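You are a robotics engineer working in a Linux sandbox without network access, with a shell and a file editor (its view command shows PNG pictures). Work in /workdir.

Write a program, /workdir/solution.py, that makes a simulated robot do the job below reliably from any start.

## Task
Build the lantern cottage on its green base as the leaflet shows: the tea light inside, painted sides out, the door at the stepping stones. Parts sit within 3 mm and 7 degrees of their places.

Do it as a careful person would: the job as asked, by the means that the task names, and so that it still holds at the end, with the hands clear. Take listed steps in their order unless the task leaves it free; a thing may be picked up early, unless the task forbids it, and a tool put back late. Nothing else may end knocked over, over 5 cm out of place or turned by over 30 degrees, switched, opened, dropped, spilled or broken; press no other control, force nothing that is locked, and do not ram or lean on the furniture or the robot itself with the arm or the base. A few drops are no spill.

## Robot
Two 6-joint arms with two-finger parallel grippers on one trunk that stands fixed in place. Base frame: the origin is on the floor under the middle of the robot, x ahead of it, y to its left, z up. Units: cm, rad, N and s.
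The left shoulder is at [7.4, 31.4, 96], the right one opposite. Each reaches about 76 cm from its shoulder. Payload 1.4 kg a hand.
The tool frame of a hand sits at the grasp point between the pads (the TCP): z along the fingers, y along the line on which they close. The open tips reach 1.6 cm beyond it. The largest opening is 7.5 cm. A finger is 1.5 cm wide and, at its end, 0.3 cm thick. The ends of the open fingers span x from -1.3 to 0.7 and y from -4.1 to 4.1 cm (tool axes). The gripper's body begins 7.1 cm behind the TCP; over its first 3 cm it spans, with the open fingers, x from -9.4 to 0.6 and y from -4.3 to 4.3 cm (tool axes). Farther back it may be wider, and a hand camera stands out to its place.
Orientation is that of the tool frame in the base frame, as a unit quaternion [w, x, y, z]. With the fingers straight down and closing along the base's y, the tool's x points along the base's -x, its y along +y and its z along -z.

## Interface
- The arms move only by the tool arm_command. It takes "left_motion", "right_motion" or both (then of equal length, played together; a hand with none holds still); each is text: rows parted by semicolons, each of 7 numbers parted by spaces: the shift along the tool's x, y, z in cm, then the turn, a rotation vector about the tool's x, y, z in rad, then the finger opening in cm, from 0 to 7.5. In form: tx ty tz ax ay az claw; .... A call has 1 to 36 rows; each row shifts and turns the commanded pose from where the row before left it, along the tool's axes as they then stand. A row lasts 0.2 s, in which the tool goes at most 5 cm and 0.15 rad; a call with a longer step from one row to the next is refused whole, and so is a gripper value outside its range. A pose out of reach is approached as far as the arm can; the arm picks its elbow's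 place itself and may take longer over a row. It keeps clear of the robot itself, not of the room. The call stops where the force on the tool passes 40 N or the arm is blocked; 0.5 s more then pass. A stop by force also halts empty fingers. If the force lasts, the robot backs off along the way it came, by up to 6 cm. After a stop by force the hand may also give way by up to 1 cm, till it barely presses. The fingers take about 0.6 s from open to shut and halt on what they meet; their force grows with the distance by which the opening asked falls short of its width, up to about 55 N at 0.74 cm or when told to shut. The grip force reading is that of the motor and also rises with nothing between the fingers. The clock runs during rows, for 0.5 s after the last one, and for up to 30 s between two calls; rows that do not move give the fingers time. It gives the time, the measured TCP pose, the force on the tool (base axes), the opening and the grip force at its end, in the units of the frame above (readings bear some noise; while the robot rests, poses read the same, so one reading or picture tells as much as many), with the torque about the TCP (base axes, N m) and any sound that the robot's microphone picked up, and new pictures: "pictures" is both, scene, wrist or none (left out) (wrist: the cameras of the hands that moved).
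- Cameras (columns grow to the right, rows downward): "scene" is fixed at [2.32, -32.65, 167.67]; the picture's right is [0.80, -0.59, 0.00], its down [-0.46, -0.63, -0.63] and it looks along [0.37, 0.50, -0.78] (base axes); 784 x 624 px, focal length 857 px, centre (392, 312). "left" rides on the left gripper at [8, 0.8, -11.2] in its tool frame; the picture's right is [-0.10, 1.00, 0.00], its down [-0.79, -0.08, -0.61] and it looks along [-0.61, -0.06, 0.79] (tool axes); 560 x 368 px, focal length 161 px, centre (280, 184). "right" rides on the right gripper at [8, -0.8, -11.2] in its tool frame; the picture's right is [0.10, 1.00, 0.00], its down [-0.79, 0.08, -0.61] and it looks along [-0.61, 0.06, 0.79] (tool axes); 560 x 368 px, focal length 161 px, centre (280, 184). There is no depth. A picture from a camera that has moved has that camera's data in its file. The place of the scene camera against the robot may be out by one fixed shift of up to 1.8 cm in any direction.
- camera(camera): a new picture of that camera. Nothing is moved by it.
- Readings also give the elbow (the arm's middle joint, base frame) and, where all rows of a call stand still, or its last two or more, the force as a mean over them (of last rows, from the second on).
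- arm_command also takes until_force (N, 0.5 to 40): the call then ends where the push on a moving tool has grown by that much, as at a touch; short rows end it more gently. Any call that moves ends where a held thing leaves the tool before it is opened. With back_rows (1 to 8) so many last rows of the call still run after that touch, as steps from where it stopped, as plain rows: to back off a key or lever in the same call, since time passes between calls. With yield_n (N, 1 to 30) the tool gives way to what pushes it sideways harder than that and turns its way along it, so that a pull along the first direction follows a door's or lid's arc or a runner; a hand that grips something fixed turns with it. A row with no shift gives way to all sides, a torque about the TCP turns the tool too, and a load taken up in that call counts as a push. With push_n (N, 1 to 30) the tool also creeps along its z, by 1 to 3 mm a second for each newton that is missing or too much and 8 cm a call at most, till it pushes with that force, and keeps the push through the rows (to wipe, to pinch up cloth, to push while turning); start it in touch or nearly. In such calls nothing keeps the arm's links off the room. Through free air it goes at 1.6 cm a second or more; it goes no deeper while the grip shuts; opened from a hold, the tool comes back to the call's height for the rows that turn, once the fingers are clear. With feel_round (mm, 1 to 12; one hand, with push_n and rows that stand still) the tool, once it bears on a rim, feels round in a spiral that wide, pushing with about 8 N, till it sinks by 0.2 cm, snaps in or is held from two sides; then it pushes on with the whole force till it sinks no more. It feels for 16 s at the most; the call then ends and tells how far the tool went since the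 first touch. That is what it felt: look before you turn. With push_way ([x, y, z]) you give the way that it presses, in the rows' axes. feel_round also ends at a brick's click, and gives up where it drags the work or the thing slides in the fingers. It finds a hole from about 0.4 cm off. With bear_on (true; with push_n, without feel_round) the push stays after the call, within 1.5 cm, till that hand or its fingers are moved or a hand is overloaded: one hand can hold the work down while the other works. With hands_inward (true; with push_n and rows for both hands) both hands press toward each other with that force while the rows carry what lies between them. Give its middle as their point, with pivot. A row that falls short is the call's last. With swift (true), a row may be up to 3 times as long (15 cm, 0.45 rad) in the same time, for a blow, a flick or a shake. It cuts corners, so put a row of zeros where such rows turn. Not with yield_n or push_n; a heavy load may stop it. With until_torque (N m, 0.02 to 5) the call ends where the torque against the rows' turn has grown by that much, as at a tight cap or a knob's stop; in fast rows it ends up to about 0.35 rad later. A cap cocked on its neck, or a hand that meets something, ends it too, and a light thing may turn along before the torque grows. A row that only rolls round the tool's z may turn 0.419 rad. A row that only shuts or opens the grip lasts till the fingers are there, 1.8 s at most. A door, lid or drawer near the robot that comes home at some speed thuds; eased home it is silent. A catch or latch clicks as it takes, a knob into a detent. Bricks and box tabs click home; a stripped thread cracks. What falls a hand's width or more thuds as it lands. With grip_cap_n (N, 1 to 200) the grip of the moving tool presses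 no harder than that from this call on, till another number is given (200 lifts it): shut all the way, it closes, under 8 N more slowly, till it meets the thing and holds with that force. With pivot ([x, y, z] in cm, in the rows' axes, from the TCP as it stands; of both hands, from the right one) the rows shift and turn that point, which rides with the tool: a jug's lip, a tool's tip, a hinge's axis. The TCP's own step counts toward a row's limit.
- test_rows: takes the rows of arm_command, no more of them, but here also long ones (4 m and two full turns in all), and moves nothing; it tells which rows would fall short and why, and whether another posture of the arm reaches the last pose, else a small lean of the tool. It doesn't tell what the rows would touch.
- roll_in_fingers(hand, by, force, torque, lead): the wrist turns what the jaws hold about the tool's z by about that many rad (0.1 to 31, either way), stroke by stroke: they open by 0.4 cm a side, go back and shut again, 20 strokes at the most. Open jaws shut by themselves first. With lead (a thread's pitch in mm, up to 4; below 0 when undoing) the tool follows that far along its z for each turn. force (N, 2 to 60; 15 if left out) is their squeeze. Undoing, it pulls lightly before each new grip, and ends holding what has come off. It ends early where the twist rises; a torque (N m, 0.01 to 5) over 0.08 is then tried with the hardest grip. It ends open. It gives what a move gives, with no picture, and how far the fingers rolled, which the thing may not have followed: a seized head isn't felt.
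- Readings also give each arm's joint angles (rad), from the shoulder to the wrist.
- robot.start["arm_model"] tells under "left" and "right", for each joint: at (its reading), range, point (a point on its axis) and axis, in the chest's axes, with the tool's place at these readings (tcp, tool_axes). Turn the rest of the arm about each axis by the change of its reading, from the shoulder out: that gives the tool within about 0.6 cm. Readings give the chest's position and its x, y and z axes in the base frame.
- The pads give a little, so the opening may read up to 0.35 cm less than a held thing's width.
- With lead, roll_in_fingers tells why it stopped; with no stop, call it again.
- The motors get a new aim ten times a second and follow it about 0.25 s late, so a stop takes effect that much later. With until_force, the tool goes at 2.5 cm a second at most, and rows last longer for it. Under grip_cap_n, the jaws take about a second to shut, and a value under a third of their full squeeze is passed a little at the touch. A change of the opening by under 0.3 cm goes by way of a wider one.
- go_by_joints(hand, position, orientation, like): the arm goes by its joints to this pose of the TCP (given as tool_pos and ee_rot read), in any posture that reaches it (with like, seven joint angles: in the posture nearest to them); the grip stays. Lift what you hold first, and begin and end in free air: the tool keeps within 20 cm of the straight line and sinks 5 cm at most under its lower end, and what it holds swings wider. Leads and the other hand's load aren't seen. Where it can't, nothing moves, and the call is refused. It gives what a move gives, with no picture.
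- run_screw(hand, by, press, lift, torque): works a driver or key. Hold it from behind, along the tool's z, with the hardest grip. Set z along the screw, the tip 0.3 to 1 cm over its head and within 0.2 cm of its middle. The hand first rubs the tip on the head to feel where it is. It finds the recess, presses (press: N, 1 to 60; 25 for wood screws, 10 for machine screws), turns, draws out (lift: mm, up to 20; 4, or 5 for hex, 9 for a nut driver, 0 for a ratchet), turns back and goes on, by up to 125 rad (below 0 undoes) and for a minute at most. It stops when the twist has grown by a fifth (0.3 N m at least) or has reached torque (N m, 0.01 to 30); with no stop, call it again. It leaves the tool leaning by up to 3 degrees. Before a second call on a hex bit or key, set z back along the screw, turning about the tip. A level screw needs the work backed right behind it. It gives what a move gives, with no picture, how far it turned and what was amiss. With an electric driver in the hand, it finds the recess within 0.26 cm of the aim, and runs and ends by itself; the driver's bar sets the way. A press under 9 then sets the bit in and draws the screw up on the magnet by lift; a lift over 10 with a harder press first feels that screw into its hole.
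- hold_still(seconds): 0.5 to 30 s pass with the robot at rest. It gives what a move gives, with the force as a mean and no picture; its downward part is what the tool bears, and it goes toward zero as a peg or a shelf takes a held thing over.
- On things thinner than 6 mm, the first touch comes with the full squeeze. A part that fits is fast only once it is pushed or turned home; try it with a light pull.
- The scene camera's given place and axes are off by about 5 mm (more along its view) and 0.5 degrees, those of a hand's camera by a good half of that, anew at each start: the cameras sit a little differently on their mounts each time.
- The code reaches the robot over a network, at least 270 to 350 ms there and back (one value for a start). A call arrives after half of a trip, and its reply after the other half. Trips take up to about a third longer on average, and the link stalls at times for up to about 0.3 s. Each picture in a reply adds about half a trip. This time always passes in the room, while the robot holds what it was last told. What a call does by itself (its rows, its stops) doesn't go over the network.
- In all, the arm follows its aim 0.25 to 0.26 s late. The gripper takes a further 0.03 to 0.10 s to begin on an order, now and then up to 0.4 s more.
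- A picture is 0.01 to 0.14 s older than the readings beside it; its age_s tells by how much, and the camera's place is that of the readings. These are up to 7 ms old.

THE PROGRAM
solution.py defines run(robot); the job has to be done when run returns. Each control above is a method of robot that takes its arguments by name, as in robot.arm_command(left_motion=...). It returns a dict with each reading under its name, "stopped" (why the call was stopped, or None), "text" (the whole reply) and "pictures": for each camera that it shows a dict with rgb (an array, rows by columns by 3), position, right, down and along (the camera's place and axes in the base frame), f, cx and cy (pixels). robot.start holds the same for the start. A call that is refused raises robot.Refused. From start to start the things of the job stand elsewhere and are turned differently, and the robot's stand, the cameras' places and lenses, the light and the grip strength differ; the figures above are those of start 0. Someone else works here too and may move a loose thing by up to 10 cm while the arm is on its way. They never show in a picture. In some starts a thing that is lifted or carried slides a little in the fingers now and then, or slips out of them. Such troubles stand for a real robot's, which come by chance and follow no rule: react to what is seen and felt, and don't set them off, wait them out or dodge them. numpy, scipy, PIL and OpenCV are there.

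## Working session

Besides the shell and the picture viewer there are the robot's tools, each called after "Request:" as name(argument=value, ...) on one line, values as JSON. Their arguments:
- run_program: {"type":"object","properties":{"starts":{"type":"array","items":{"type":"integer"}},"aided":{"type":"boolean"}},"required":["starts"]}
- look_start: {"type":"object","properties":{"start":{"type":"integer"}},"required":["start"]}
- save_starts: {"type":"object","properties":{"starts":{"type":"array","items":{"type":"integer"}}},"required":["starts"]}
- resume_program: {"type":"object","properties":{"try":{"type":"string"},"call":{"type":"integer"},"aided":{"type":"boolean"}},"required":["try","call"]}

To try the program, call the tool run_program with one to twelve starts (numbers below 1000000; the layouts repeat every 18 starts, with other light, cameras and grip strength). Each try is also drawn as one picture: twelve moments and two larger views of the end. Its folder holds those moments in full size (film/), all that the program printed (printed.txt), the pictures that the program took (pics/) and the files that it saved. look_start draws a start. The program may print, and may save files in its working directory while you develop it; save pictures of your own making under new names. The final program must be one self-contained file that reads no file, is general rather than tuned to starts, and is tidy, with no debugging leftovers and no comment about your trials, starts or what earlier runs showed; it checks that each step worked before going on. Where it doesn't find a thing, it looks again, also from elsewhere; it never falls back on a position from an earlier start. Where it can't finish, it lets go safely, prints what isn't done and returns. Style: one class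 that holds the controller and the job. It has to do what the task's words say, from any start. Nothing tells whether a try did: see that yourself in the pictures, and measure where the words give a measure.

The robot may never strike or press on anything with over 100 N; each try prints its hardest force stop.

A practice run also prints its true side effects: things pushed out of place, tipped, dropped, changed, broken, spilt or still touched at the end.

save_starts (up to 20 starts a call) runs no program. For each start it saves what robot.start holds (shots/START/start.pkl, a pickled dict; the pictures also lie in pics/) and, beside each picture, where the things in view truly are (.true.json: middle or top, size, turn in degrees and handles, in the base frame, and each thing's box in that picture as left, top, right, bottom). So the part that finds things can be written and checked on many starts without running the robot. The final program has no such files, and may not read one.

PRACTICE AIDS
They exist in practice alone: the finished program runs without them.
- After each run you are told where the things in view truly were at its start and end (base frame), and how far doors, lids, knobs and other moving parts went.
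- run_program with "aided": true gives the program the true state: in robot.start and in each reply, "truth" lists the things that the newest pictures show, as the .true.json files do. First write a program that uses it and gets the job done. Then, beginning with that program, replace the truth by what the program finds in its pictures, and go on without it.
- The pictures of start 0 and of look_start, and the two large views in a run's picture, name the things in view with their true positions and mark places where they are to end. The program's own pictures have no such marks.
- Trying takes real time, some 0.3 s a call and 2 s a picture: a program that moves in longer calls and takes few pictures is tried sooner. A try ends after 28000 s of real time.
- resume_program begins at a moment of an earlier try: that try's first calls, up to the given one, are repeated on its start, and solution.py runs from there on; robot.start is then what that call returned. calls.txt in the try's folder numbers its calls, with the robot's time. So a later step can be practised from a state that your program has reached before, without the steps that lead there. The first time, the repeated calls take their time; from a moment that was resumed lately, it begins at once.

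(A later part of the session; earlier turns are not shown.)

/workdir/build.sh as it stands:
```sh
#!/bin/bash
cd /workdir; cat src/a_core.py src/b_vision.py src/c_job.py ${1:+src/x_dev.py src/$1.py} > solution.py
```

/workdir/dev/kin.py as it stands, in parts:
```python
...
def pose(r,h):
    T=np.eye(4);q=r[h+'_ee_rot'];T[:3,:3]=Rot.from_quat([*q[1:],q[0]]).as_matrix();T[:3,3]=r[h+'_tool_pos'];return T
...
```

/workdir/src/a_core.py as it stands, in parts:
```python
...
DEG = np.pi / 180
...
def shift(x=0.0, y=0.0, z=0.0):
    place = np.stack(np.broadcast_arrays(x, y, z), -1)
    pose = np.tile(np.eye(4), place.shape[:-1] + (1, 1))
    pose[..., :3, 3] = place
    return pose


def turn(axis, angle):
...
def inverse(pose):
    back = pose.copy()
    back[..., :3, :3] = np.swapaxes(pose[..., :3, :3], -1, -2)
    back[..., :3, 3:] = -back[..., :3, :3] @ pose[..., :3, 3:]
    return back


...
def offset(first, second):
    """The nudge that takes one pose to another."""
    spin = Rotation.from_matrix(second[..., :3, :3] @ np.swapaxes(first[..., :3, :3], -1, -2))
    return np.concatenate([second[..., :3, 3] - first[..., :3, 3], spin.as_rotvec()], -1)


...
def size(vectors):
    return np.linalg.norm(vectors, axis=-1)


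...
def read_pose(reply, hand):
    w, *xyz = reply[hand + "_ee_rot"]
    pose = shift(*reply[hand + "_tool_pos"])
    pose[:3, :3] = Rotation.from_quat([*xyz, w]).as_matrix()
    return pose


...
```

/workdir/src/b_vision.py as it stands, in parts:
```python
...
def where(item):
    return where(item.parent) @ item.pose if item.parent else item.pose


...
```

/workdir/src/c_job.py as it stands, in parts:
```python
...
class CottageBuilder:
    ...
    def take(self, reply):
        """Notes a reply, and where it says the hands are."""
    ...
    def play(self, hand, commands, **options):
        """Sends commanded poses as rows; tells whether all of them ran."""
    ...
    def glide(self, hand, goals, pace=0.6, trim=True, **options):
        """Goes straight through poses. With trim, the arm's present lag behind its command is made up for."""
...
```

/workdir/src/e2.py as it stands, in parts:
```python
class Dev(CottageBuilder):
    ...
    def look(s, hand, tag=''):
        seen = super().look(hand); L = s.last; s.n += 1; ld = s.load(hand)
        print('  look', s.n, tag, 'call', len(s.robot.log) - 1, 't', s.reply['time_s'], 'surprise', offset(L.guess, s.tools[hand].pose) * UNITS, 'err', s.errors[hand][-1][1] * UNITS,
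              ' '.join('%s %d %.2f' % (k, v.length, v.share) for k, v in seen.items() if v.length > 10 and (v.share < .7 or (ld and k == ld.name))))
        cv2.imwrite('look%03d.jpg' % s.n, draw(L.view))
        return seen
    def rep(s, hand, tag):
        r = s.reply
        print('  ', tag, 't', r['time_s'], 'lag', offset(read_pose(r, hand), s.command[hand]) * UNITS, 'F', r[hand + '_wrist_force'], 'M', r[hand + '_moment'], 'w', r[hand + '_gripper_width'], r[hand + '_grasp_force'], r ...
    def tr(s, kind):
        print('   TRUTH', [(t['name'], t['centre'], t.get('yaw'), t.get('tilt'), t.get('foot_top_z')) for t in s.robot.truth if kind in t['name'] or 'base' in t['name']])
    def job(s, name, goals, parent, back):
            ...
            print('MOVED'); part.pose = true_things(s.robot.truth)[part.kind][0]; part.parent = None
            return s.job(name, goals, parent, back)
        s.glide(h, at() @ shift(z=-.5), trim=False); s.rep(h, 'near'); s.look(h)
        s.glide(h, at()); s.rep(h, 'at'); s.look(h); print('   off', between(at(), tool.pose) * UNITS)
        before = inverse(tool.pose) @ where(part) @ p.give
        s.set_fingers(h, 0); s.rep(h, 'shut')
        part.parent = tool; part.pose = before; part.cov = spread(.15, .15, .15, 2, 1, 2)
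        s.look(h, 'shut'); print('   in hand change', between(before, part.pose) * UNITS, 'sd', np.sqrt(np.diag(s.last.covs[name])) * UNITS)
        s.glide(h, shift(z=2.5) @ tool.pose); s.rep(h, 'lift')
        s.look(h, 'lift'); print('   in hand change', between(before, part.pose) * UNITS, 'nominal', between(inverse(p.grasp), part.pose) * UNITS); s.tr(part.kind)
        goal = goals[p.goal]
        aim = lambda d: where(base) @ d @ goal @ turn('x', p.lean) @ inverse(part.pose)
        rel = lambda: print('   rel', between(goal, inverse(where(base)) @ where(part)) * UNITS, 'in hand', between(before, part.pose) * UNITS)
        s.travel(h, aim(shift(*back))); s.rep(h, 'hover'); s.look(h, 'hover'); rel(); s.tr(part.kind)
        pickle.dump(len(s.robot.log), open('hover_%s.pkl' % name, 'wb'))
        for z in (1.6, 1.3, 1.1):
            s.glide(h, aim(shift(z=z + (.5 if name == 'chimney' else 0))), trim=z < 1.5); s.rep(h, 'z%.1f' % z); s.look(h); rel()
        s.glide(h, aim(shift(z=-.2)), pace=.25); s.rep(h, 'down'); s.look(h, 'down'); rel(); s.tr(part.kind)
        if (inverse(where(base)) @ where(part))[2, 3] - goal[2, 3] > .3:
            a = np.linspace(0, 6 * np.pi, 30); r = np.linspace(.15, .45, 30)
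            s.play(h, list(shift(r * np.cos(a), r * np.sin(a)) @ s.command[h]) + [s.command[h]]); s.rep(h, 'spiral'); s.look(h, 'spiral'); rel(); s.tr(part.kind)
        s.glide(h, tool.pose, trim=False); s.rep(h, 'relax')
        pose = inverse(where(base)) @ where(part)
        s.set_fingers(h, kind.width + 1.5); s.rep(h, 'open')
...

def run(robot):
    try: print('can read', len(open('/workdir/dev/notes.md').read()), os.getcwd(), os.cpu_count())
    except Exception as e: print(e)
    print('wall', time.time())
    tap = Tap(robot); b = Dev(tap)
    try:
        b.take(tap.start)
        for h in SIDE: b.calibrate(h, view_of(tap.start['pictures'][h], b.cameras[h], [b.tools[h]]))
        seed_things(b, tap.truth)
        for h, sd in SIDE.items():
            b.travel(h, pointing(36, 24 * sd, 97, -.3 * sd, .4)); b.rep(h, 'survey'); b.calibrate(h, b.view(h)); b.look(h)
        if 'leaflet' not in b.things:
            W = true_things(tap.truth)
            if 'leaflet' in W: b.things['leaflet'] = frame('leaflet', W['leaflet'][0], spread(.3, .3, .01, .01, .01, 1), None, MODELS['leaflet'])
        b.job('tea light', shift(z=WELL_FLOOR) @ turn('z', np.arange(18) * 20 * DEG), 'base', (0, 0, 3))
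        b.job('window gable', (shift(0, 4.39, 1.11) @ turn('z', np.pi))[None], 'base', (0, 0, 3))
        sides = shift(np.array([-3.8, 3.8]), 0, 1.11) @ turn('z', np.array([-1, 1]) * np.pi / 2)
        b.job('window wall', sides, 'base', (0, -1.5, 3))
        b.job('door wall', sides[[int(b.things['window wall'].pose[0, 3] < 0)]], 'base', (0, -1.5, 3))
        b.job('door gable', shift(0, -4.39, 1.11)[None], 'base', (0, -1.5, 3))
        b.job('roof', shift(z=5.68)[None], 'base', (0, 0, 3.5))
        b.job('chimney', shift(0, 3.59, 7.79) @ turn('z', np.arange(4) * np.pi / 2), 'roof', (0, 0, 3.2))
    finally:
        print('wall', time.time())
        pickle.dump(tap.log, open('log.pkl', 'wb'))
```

View /workdir/tmp/a.png

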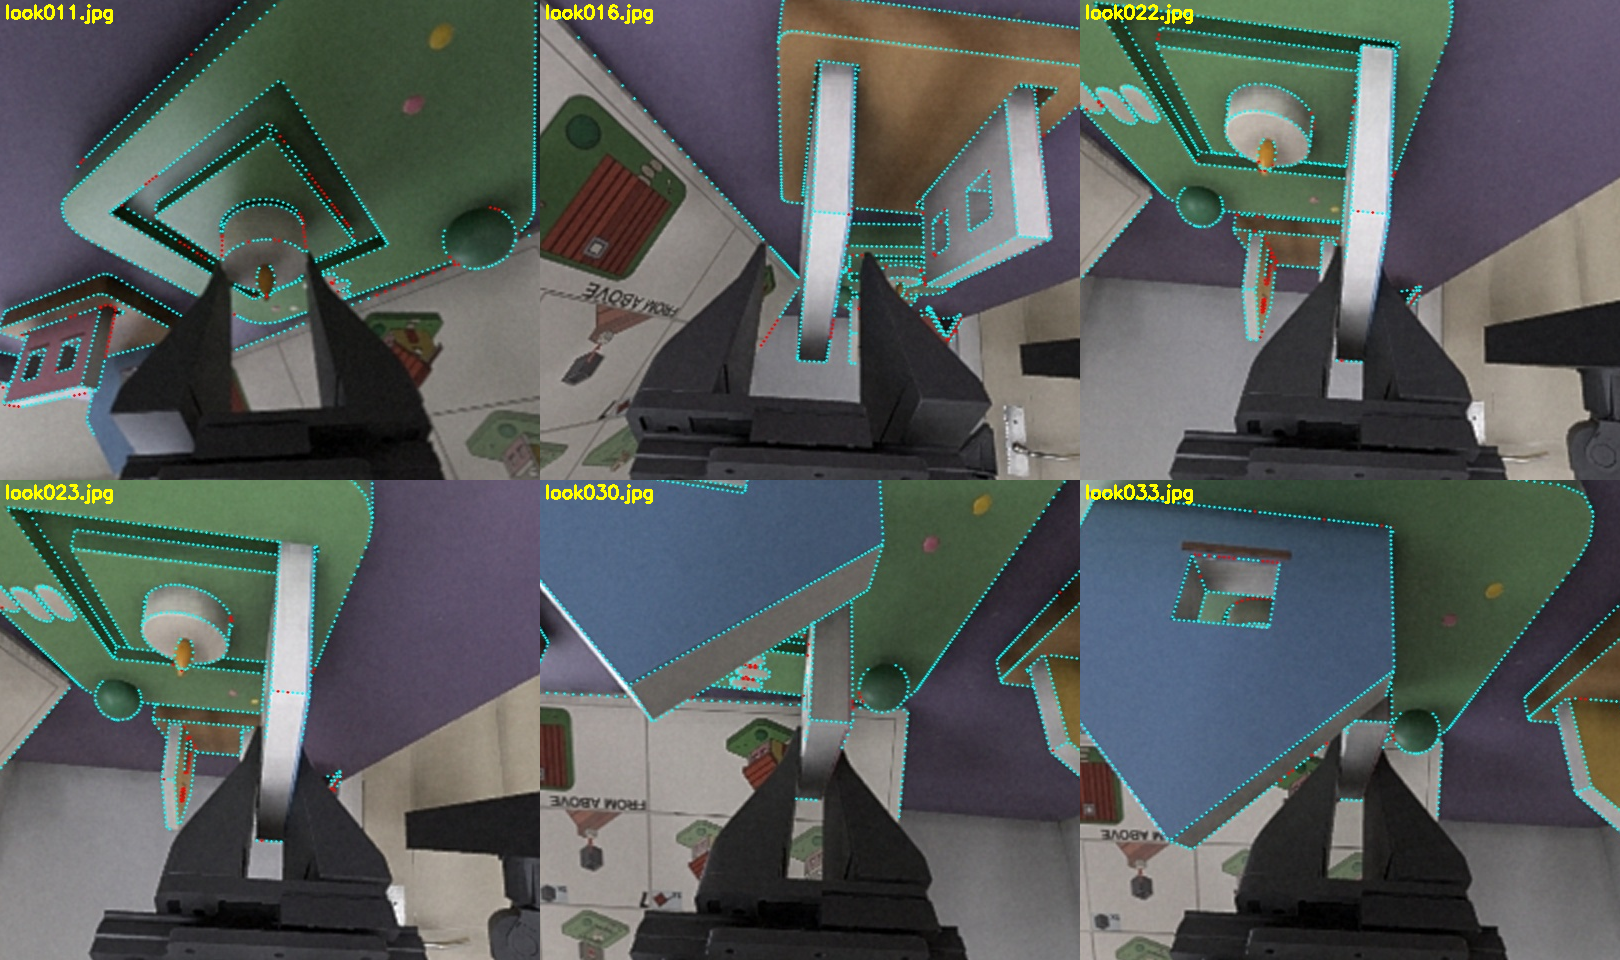

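```bash
cd /workdir && grep -A40 "^door wall plan" runs/006_start10/printed.txt | grep -E "TRUTH|rel|placed|down t|spiral t" | cut -c1-330; python - <<'E'
s=open('src/e2.py').read()
a=s[:s.index("        for z in (1.6, 1.3, 1.1):")]
a+='''        def servo(d, n=3):
            for i in range(n):
                s.glide(h, aim(d), trim=i > 0); s.look(h)
                if i and size((offset(aim(d), tool.pose) * (1, 1, .5, 5, 5, 5))) < .1: break
            rel()
        up = lambda: s.glide(h, aim(shift(z=2.6)), trim=False)
        lo = lambda x, y, yaw=0, z=1.3: goal @ shift(x, y, z) @ turn('z', yaw * DEG) @ inverse(goal)
        mode = int(os.getcwd().split('start')[-1]) // 18
        if mode == 0:
            for o in [(0, 0, 0), (0, .15, 0), (0, .3, 0), (0, .45, 0), (0, -.2, 0), (0, -.35, 0), (.15, 0, 0), (.3, 0, 0), (-.3, 0, 0), (0, 0, 2), (0, 0, -4)]:
                print('CASE', o); servo(lo(*o))
                s.glide(h, aim(lo(*o, z=-.2)), pace=.3); s.rep(h, 'down'); s.look(h); rel(); s.tr(part.kind); up()
        if mode == 1:
            for o, pn, fr in [((0, .3, 0), 3, 5), ((.3, -.2, 0), 3, 5), ((0, .2, 2), 3, 5), ((0, .15, 0), 2, 0), ((0, .3, 0), 5, 0)]:
                print('CASE', o, pn, fr); servo(lo(*o)); t0 = read_pose(s.reply, h)
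                way = [float(v) for v in -tool.pose[2, :3]]
                s.play(h, [s.command[h]] * 10, push_n=pn, push_way=way, **({'feel_round': fr} if fr else {})); print(s.reply['text'].split('left_tool_pos')[0], s.reply['text'][-500:])
                s.rep(h, 'down'); s.look(h); rel(); s.tr(part.kind)
                s.play(h, [s.command[h]] * 3); s.rep(h, 'still')
                s.command[h] = read_pose(s.reply, h); up(); s.rep(h, 'up')
        if mode == 2:
            servo(lo(0, 0)); s.glide(h, aim(lo(0, 0, z=-.2)), pace=.3, until_force=5); s.rep(h, 'down'); s.look(h); rel(); s.tr(part.kind)
            s.play(h, [s.command[h]] * 3); s.rep(h, 'still')
            c = s.command[h]
            for x in (.3, .6, 1, 1.4, 0, -.6, -1.2, 0):
                s.play(h, [shift(*(where(part)[:3, 0] * x)) @ c] * 2); s.rep(h, 'push x %.1f' % x); s.look(h); rel(); s.tr(part.kind)
            for z in (.3, .6, 1, 1.4, 0):
                s.play(h, [shift(z=-z) @ c] * 2); s.rep(h, 'push z %.1f' % z); s.look(h); rel()
            up(); s.rep(h, 'up')
            s.glide(h, aim(lo(0, .8, z=1.5)), trim=False); s.rep(h, 'over lawn')
            s.glide(h, aim(lo(0, .8, z=-1)), pace=.4, until_force=4); s.rep(h, 'touch'); s.look(h); rel()
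            s.play(h, [s.command[h]] * 3); s.rep(h, 'still')
            s.play(h, [shift(z=1) @ s.command[h]] * 2); s.rep(h, 'up1')
            s.play(h, [shift(z=1) @ s.command[h]] * 2); s.rep(h, 'up2')
            T = s.command[h]; w, = [np.roll(Rotation.from_matrix(T[:3, :3]).as_quat(), 1)]
            s.take(s.robot.go_by_joints(hand=h, position=list(map(float, T[:3, 3])), orientation=list(map(float, w)))); s.rep(h, 'by joints')
            s.play(h, [s.command[h]] * 3); s.rep(h, 'still')
            for i in range(6):
                s.play(h, [shift(z=.5) @ s.command[h]]); s.rep(h, 'up')
                
'''
b=s[s.index("def run(robot):"):]
b=b[:b.index("        b.job('tea light'")]+"        b.job('window gable', (shift(0, 4.39, 1.15) @ turn('z', np.pi))[None], 'base', (0, 0, 3))\n"+b[b.index("    finally:"):]
open('src/e3.py','w').write(a.replace("shift(z=2.5) @ tool.pose","shift(z=3.3) @ tool.pose")+'\n'+b)
E
./build.sh e3; python -c "import solution"
```

```text
   TRUTH [('cottage base', [45.4, 2.5, 76.1], 100.0, 0, [74.0, 78.3]), ('cottage wall', [48.3, 20.6, 77.7], -83.0, 0, [74.7, 80.8]), ('cottage wall', [45.1, -3.5, 78.2], 11.0, 0, [75.2, 81.3])]
   TRUTH [('cottage base', [45.4, 2.5, 76.1], 100.0, 0, [74.0, 78.3]), ('cottage wall', [48.0, 20.7, 79.4], -83.0, 1, [76.3, 82.5]), ('cottage wall', [45.1, -3.5, 78.2], 11.0, 0, [75.2, 81.3])]
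   rel [-1.66 -0.46  3.02 -0.67  0.27  0.41] in hand [ 0.11  0.13  0.07  0.72 -0.58  0.07]
   TRUTH [('cottage base', [45.4, 2.5, 76.1], 100.0, 0, [74.0, 78.3]), ('cottage wall', [45.4, 4.7, 81.2], -170.0, 1, [78.2, 84.3]), ('cottage wall', [45.1, -3.5, 78.2], 11.0, 0, [75.2, 81.3])]
   rel [ 0.05 -0.28  1.19 -1.07 -0.21 -0.43] in hand [ 0.13  0.1   0.1   0.25 -0.43 -0.29]
   rel [ 0.07 -0.03  1.26 -0.35  0.06 -0.12] in hand [ 0.14  0.1   0.11  0.23 -0.43 -0.32]
   rel [ 0.05  0.15  1.2   0.07  0.16 -0.2 ] in hand [ 0.14  0.1   0.13  0.17 -0.39 -0.35]
   down t 172.1 lag [-0.02  0.09 -0.66  0.03  0.24  0.27] F [0.4, -0.8, 3.7] M [-0.03, 0.13, 0.0] w 1.12 51.4  
   rel [-0.08  0.29  0.89  0.79  0.49 -0.29] in hand [ 0.15  0.1   0.13  0.17 -0.42 -0.34]
   TRUTH [('cottage base', [45.4, 2.5, 76.1], 100.0, 0, [74.0, 78.3]), ('cottage wall', [44.0, 3.8, 79.1], -170.0, 1, [76.0, 82.2]), ('cottage wall', [45.1, -3.5, 78.2], 11.0, 0, [75.2, 81.3])]
   spiral t 180.0 lag [-0.21  0.16 -0.72  0.28  0.38 -0.05] F [1.7, -1.5, 4.7] M [0.03, 0.14, 0.02] w 1.12 51.6  
   rel [-0.23  0.43  0.88  1.19  0.37  0.22] in hand [ 0.15  0.1   0.12  0.3  -0.54 -0.14]
   TRUTH [('cottage base', [45.4, 2.5, 76.1], 100.0, 0, [74.0, 78.3]), ('cottage wall', [44.2, 3.7, 79.1], -170.0, 1, [76.0, 82.2]), ('cottage wall', [45.1, -3.5, 78.2], 11.0, 0, [75.2, 81.3])]
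   relax t 182.3 lag [ 0.04 -0.05 -0.02 -0.01 -0.21  0.1 ] F [-0.7, 1.0, -0.7] M [-0.05, -0.01, 0.03] w 1.12 50.8  
   placed [-0.16  0.32  0.72  2.86  0.42 -0.25]
```

Request:
run_program(starts=[7,25,43], aided=true)

```text
start 7: the program ran to its end; ended at 147 s after 114 calls; force stops 0; side effects: lc back is still touched; picture: runs/007_start7/film.png
truly, at the start (base frame, cm): cottage base middle [49.2, 4.1, 76.1], turned 91.0 degrees; door gable middle [51.7, 23.2, 80.0], turned -89.0 degrees; cottage wall middle [44.7, 23.1, 77.7], turned -89.0 degrees; window gable middle [54.8, -16.4, 80.0], turned -100.0 degrees; cottage wall middle [47.9, -15.2, 77.7], turned -100.0 degrees; cottage roof middle [37.2, 39.8, 78.5], turned 138.0 degrees; chimney middle [48.9, -30.6, 75.4], turned -91.0 degrees; electric tea light middle [34.4, -9.9, 75.8], turned -36.0 degrees; slotted stand middle [51.3, -15.8, 74.8], turned -100.0 degrees; slotted stand middle [48.2, 23.1, 74.8], turned -89.0 degrees; leaflet middle [71.4, -5.5, 87.3], turned -84.0 degrees
truly, at the end (base frame, cm): cottage base middle [49.2, 4.1, 76.1], turned 91.0 degrees; door gable middle [51.7, 23.2, 80.0], turned -89.0 degrees; cottage wall middle [44.7, 23.1, 77.7], turned -89.0 degrees; window gable middle [43.1, 1.8, 82.3], turned -89.0 degrees; cottage wall middle [47.7, -15.1, 77.7], turned -100.0 degrees; cottage roof middle [37.2, 39.8, 78.5], turned 138.0 degrees; chimney middle [48.9, -30.6, 75.4], turned -91.0 degrees; electric tea light middle [34.4, -9.9, 75.8], turned -36.0 degrees; door lever middle [8.9, 57.2, 102.1], turned to -0.0 degrees (shut 0.0, open 40.0); slotted stand middle [51.1, -15.7, 74.8], turned -100.0 degrees; slotted stand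 middle [48.2, 23.1, 74.8], turned -89.0 degrees; leaflet middle [71.4, -5.5, 87.3], turned -84.0 degrees
truly, parts that move: door lever turns from 0 (shut) to 40 (open) degrees: -0 at the start, -0 to -0 on the way, -0 at the end
.83  0.55  0.08  0.61] F [-0.4, -0.3, 5.3] M [-0.33, 0.02, -0.04] w 1.18 58.0  
  look 42  call 95 t 122.6 surprise [ 0.02  0.    0.07  0.12  0.02 -0.06] err [ 0.1   0.22  0.18 -0.54 -2.47 -0.55] window gable 90 0.87
   rel [-0.52  0.34  0.85  0.55  0.3  -0.13] in hand [-0.09 -0.05  0.06 -0.1   0.11 -0.44]
   TRUTH [('cottage base', [49.2, 4.1, 76.1], 91.0, 0, [74.0, 78.3]), ('window gable', [43.8, 2.5, 81.3], -89.0, 1, [76.0, 86.6])]
CASE (0, 0, 2)
  look 43  call 98 t 127.0 surprise [-0.02  0.02 -0.07 -0.06 -0.02  0.07] err [ 0.04  0.27  0.08 -0.68 -2.5  -0.33] window gable 93 0.86
  look 44  call 100 t 128.9 surprise [-0.07  0.07  0.02  0.01  0.05  0.19] err [-0.03  0.34  0.13 -0.65 -2.43 -0.16] window gable 94 0.87
  look 45  call 102 t 130.8 surprise [-0.04  0.04 -0.03 -0.07 -0.11  0.11] err [-0.04  0.35  0.1  -0.73 -2.55 -0.14] window gable 90 0.87
   rel [ 0.03 -0.11  1.2  -0.34  0.01  1.98] in hand [-0.09 -0.05  0.06 -0.12  0.21 -0.44]
   down t 133.7 lag [ 0.07 -0.   -0.6   0.35 -0.02  0.21] F [2.3, -0.2, 1.7] M [-0.3, 0.05, 0.01] w 1.18 58.2  
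  look 46  call 104 t 133.7 surprise [ 0.1  -0.11  0.   -0.01  0.05 -0.22] err [ 0.09  0.21  0.13 -0.7  -2.45 -0.48] window gable 89 0.87
   rel [-0.29  0.36  0.88  0.61  0.81  1.98] in hand [-0.1  -0.05  0.06 -0.14  0.24 -0.43]
   TRUTH [('cottage base', [49.2, 4.1, 76.1], 91.0, 0, [74.0, 78.3]), ('window gable', [43.9, 2.2, 81.3], -87.0, 1, [76.0, 86.7])]
CASE (0, 0, -4)
  look 47  call 107 t 137.8 surprise [ 0.1  -0.12 -0.01 -0.09  0.03 -0.03] err [ 0.12  0.17  0.13 -0.72 -2.4  -0.43] roof 15 0.63 window gable 91 0.87
  look 48  call 109 t 139.8 surprise [ 0.01 -0.05 -0.04  0.07  0.15  0.05] err [ 0.11  0.14  0.1  -0.62 -2.26 -0.4 ] roof 17 0.60 window gable 93 0.86
  look 49  call 111 t 141.7 surprise [-0.02 -0.03  0.07 -0.01 -0.04  0.08] err [ 0.08  0.14  0.18 -0.63 -2.35 -0.36] roof 23 0.63 window gable 93 0.86
   rel [ 0.02  0.01  1.27  0.23  0.01 -4.07] in hand [-0.09 -0.04  0.06 -0.05  0.19 -0.43]
   down t 144.4 lag [ 0.03  0.2  -0.11  0.44  0.08  0.25] F [0.7, 0.0, -0.2] M [0.0, -0.03, -0.01] w 1.18 57.9  
  look 50  call 113 t 144.4 surprise [-0.03  0.04  0.03  0.02 -0.01  0.03] err [ 0.05  0.21  0.2  -0.61 -2.36 -0.39] roof 24 0.63 window gable 90 0.88
   rel [-0.24  0.39  0.86  1.06  0.45 -4.15] in hand [-0.09 -0.04  0.06 -0.    0.15 -0.42]
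   TRUTH [('cottage base', [49.2, 4.1, 76.1], 91.0, 0, [74.0, 78.3]), ('window gable', [43.8, 2.2, 81.3], -93.0, 1, [76.0, 86.6])]
wall 1798052299.7803786

start 25: the program ran to its end; ended at 141 s after 69 calls; force stops 0; side effects: lc back is still touched; picture: runs/007_start25/film.png
truly, at the start (base frame, cm): cottage base middle [49.2, 4.1, 76.1], turned 91.0 degrees; door gable middle [51.7, 23.2, 80.0], turned -89.0 degrees; cottage wall middle [44.7, 23.1, 77.7], turned -89.0 degrees; window gable middle [54.8, -16.4, 80.0], turned -100.0 degrees; cottage wall middle [47.9, -15.2, 77.7], turned -100.0 degrees; cottage roof middle [37.2, 39.8, 78.5], turned 138.0 degrees; chimney middle [48.9, -30.6, 75.4], turned -91.0 degrees; electric tea light middle [34.4, -9.9, 75.8], turned -36.0 degrees; slotted stand middle [48.2, 23.1, 74.8], turned -89.0 degrees; slotted stand middle [51.3, -15.8, 74.8], turned -100.0 degrees
truly, at the end (base frame, cm): cottage base middle [49.2, 4.1, 76.1], turned 91.0 degrees; door gable middle [51.7, 23.2, 80.0], turned -89.0 degrees; cottage wall middle [44.7, 23.1, 77.7], turned -89.0 degrees; window gable middle [43.6, 2.1, 80.9], turned -90.0 degrees; cottage wall middle [47.7, -15.1, 77.7], turned -100.0 degrees; cottage roof middle [37.2, 39.8, 78.5], turned 138.0 degrees; chimney middle [48.9, -30.6, 75.4], turned -91.0 degrees; electric tea light middle [34.4, -9.9, 75.8], turned -36.0 degrees; slotted stand middle [51.2, -15.7, 74.8], turned -100.0 degrees; door lever middle [8.9, 57.2, 102.1], turned to -0.0 degrees (shut 0.0, open 40.0); slotted stand middle [48.2, 23.1, 74.8], turned -89.0 degrees; leaflet middle [71.4, -5.5, 87.3], turned -84.0 degrees
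truly, parts that move: door lever turns from 0 (shut) to 40 (open) degrees: -0 at the start, -0 to -0 on the way, -0 at the end
-0.0001, 0.0, 1.0]]
   down t 123.9 lag [ 1.84  0.26  1.37  1.02 -4.62 -0.14] F [-0.8, -0.8, 2.2] M [0.06, 0.04, 0.03] w 1.15 57.1  
  look 24  call 57 t 123.9 surprise [-0.01  0.01  0.01 -0.07  0.07  0.01] err [-0.04  0.38  0.19 -0.31 -2.28 -0.53] window gable 72 0.87
   rel [ 0.13 -0.04  0.3  -0.42 -0.58 -0.14] in hand [-0.15  0.    0.4  -0.01  1.14  0.64]
   TRUTH [('cottage base', [49.2, 4.1, 76.1], 91.0, 0, [74.0, 78.3]), ('window gable', [43.6, 2.1, 80.6], -90.0, 2, [75.2, 86.0])]
   still t 126.1 lag [ 1.84  0.26  1.37  1.02 -4.62 -0.14] F [-1.0, -0.7, 1.3] M [0.08, 0.08, 0.01] w 1.15 57.9  
   up t 127.9 lag [ 0.01  0.19  1.69  0.9  -0.43  0.04] F [2.3, 0.4, -2.6] M [0.02, 0.0, -0.01] w 1.15 58.0  
CASE (0, 0.3, 0) 5 0
  look 25  call 61 t 129.4 surprise [-0.08  0.04  0.02  0.05 -0.06  0.18] err [-0.11  0.42  0.2  -0.24 -2.4  -0.33] window gable 84 0.89
  look 26  call 63 t 131.3 surprise [-0.03 -0.   -0.02 -0.02  0.02 -0.1 ] err [-0.11  0.4   0.17 -0.28 -2.37 -0.48] window gable 84 0.88
  look 27  call 65 t 133.2 surprise [-0.05  0.03 -0.03 -0.09  0.07  0.01] err [-0.14  0.43  0.14 -0.37 -2.31 -0.46] roof 10 0.49 window gable 82 0.87
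   rel [ 0.06 -0.06  0.76 -0.59 -0.22  0.16] in hand [-0.2  -0.01  0.41 -0.04  1.37  0.79]
time_s: 137.0
 , 1.78, 81.97]
right_ee_rot: [0.222, -0.659, 0.67, 0.259]
right_wrist_force: [-2.7, -2.2, 4.8]
right_mean force: [-1.45, -1.76, 3.25]
right_moment: [0.03, 0.15, 0.06]
right_gripper_width: 1.15
right_grasp_force: 58.2
right_joint angles: [0.564, 0.766, 0.0, 1.48, 0.52, 0.972, -0.873]
right_elbow: [23.09, -19.11, 115.01]
right joints allow a turn about the tool's z of: [2.967, -1.047]
chest position: [-0.02, -0.02, 96.0]
chest axes: [[1.0, 0.0, 0.0001], [0.0, 1.0, 0.0001], [-0.0001, -0.0001, 1.0]]
   down t 137.0 lag [ 0.67  0.44  2.01  1.41 -1.71 -0.12] F [-2.7, -2.2, 4.8] M [0.03, 0.15, 0.06] w 1.15 58.2  
  look 28  call 67 t 137.0 surprise [ 0.02 -0.05  0.03 -0.07  0.04 -0.01] err [-0.1   0.37  0.19 -0.41 -2.3  -0.48] roof 10 0.46 window gable 72 0.87
   rel [ 0.06 -0.07  0.23 -1.06  0.28  0.1 ] in hand [-0.13 -0.02  0.4  -0.15  1.05  0.84]
   TRUTH [('cottage base', [49.2, 4.1, 76.1], 91.0, 0, [74.0, 78.3]), ('window gable', [43.7, 2.1, 80.5], -90.0, 1, [75.2, 85.9])]
   still t 139.3 lag [ 0.67  0.43  2.01  1.41 -1.71 -0.12] F [-1.2, -1.4, 4.3] M [0.04, 0.09, 0.06] w 1.15 58.6  
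   up t 141.3 lag [ 0.03 -0.03  1.98  0.04 -0.37 -0.04] F [0.7, 1.0, -2.1] M [0.04, 0.04, 0.07] w 1.15 57.6  
wall 1798052279.765838

start 43: the program ran to its end; ended at 92 s after 69 calls; force stops 0; side effects: lc back is still touched; picture: runs/007_start43/film.png
truly, at the start (base frame, cm): cottage base middle [49.2, 4.1, 76.1], turned 91.0 degrees; door gable middle [51.7, 23.2, 80.0], turned -89.0 degrees; cottage wall middle [44.7, 23.1, 77.7], turned -89.0 degrees; window gable middle [54.8, -16.4, 80.0], turned -100.0 degrees; cottage wall middle [47.9, -15.2, 77.7], turned -100.0 degrees; cottage roof middle [37.2, 39.8, 78.5], turned 138.0 degrees; chimney middle [48.9, -30.6, 75.4], turned -91.0 degrees; electric tea light middle [34.4, -9.9, 75.8], turned -36.0 degrees; slotted stand middle [51.3, -15.8, 74.8], turned -100.0 degrees; slotted stand middle [48.2, 23.1, 74.8], turned -89.0 degrees; leaflet middle [71.4, -5.5, 87.3], turned -84.0 degrees
truly, at the end (base frame, cm): cottage base middle [49.2, 4.1, 76.1], turned 91.0 degrees; door gable middle [51.7, 23.2, 80.0], turned -89.0 degrees; cottage wall middle [44.7, 23.1, 77.7], turned -89.0 degrees; window gable middle [44.3, 2.5, 85.3], turned -89.0 degrees; cottage wall middle [47.7, -15.2, 77.7], turned -100.0 degrees; cottage roof middle [37.2, 39.8, 78.5], turned 138.0 degrees; chimney middle [48.9, -30.6, 75.4], turned -91.0 degrees; electric tea light middle [34.4, -9.9, 75.8], turned -36.0 degrees; door lever middle [8.9, 57.2, 102.1], turned to -0.0 degrees (shut 0.0, open 40.0); slotted stand middle [51.1, -15.7, 74.8], turned -100.0 degrees; slotted stand middle [48.2, 23.1, 74.8], turned -89.0 degrees; leaflet middle [71.4, -5.5, 87.3], turned -84.0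 degrees
truly, parts that move: door lever turns from 0 (shut) to 40 (open) degrees: -0 at the start, -0 to -0 on the way, -0 at the end
 [ 0.04  0.3   0.2  -0.36 -2.39 -0.52] roof 14 0.53 window gable 79 0.87
   rel [ 0.1   0.05  0.23 -0.15 -0.04 -0.46] in hand [ 0.08  0.08  0.1  -0.01  0.56 -0.08]
   push z 0.0 t 71.2 lag [ 0.   -0.13  0.46 -0.35 -0.27  0.26] F [-1.2, -0.5, -0.9] M [-0.02, 0.0, -0.03] w 1.17 58.2  
  look 25  call 54 t 71.2 surprise [ 0.01 -0.03 -0.05 -0.    0.05 -0.02] err [ 0.04  0.3   0.13 -0.37 -2.34 -0.47] roof 13 0.57 window gable 73 0.85
   rel [ 0.13 -0.01  0.24 -0.29 -0.1  -0.56] in hand [ 0.07  0.09  0.1   0.    0.62 -0.16]
   up t 73.7 lag [-0.08 -0.06  0.68  0.21 -0.22  0.19] F [2.4, 1.6, -2.3] M [0.03, 0.02, -0.05] w 1.17 58.1  
   over lawn t 75.2 lag [ 0.06 -0.19  0.16 -0.13 -0.03  0.12] F [-2.1, -1.3, -0.9] M [0.01, -0.01, -0.04] w 1.17 57.9  
   touch t 77.1 lag [0. 0. 0. 0. 0. 0.] F [0.2, 0.2, 0.0] M [0.03, 0.03, -0.02] w 1.17 58.3 stopped in row 5 (right hand): the force on the tool changed by as much as was asked; the commanded pose now lies on the row's line, as far along as the tool got 
  look 26  call 58 t 77.1 surprise [-0.11  0.12 -0.01  0.01 -0.13  0.19] err [-0.09  0.45  0.14 -0.36 -2.5  -0.25] window gable 94 0.88
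   rel [-0.73  1.02  0.98  0.67  1.05  0.15] in hand [ 0.    0.07  0.11 -0.04  0.91  0.02]
   still t 79.4 lag [ 0.   -0.02  0.01 -0.01  0.11 -0.3 ] F [-0.8, -0.3, -0.4] M [-0.04, -0.03, -0.02] w 1.17 57.6  
   up1 t 80.7 lag [ 0.3   0.19  0.92  0.54 -0.57 -0.31] F [0.3, 0.5, -1.9] M [0.08, 0.01, 0.01] w 1.17 57.8  
   up2 t 82.0 lag [ 0.33  0.29  1.    0.7  -0.78 -0.21] F [-0.2, 0.5, -0.9] M [0.02, -0.01, -0.03] w 1.17 58.5  
   by joints t 83.2 lag [ 0.44  0.19  0.95  0.8  -0.98 -0.38] F [-3.7, -1.4, -1.6] M [0.03, -0.05, 0.05] w 1.17 57.4  
   still t 84.7 lag [ 0.27  0.22  0.66  0.78 -0.91 -0.09] F [0.8, 0.2, -0.9] M [0.01, -0.03, -0.02] w 1.17 58.2  
   up t 85.9 lag [ 0.37  0.33  0.95  0.96 -1.09 -0.07] F [-0.9, -0.1, -1.4] M [0.04, -0.02, 0.02] w 1.17 58.5  
   up t 87.0 lag [ 0.31  0.3   0.91  0.88 -1.02 -0.05] F [0.7, 0.4, -1.0] M [0.0, -0.01, -0.02] w 1.17 58.3  
   up t 88.2 lag [ 0.4   0.22  0.88  0.96 -1.03 -0.23] F [-1.9, -1.7, -1.8] M [0.05, -0.05, 0.05] w 1.17 57.6  
   up t 89.3 lag [ 0.32  0.26  0.94  0.88 -1.02 -0.05] F [0.7, -0.4, -1.9] M [0.02, 0.02, -0.01] w 1.17 57.9  
   up t 90.4 lag [ 0.33  0.21  0.84  0.88 -0.96 -0.2 ] F [-0.3, 0.9, -2.4] M [0.03, -0.02, 0.01] w 1.17 57.6  
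   up t 91.5 lag [ 0.3   0.19  0.92  0.96 -1.03 -0.23] F [-0.3, -0.4, -1.2] M [0.0, -0.04, -0.02] w 1.17 58.0  
wall 1798052209.498903
```

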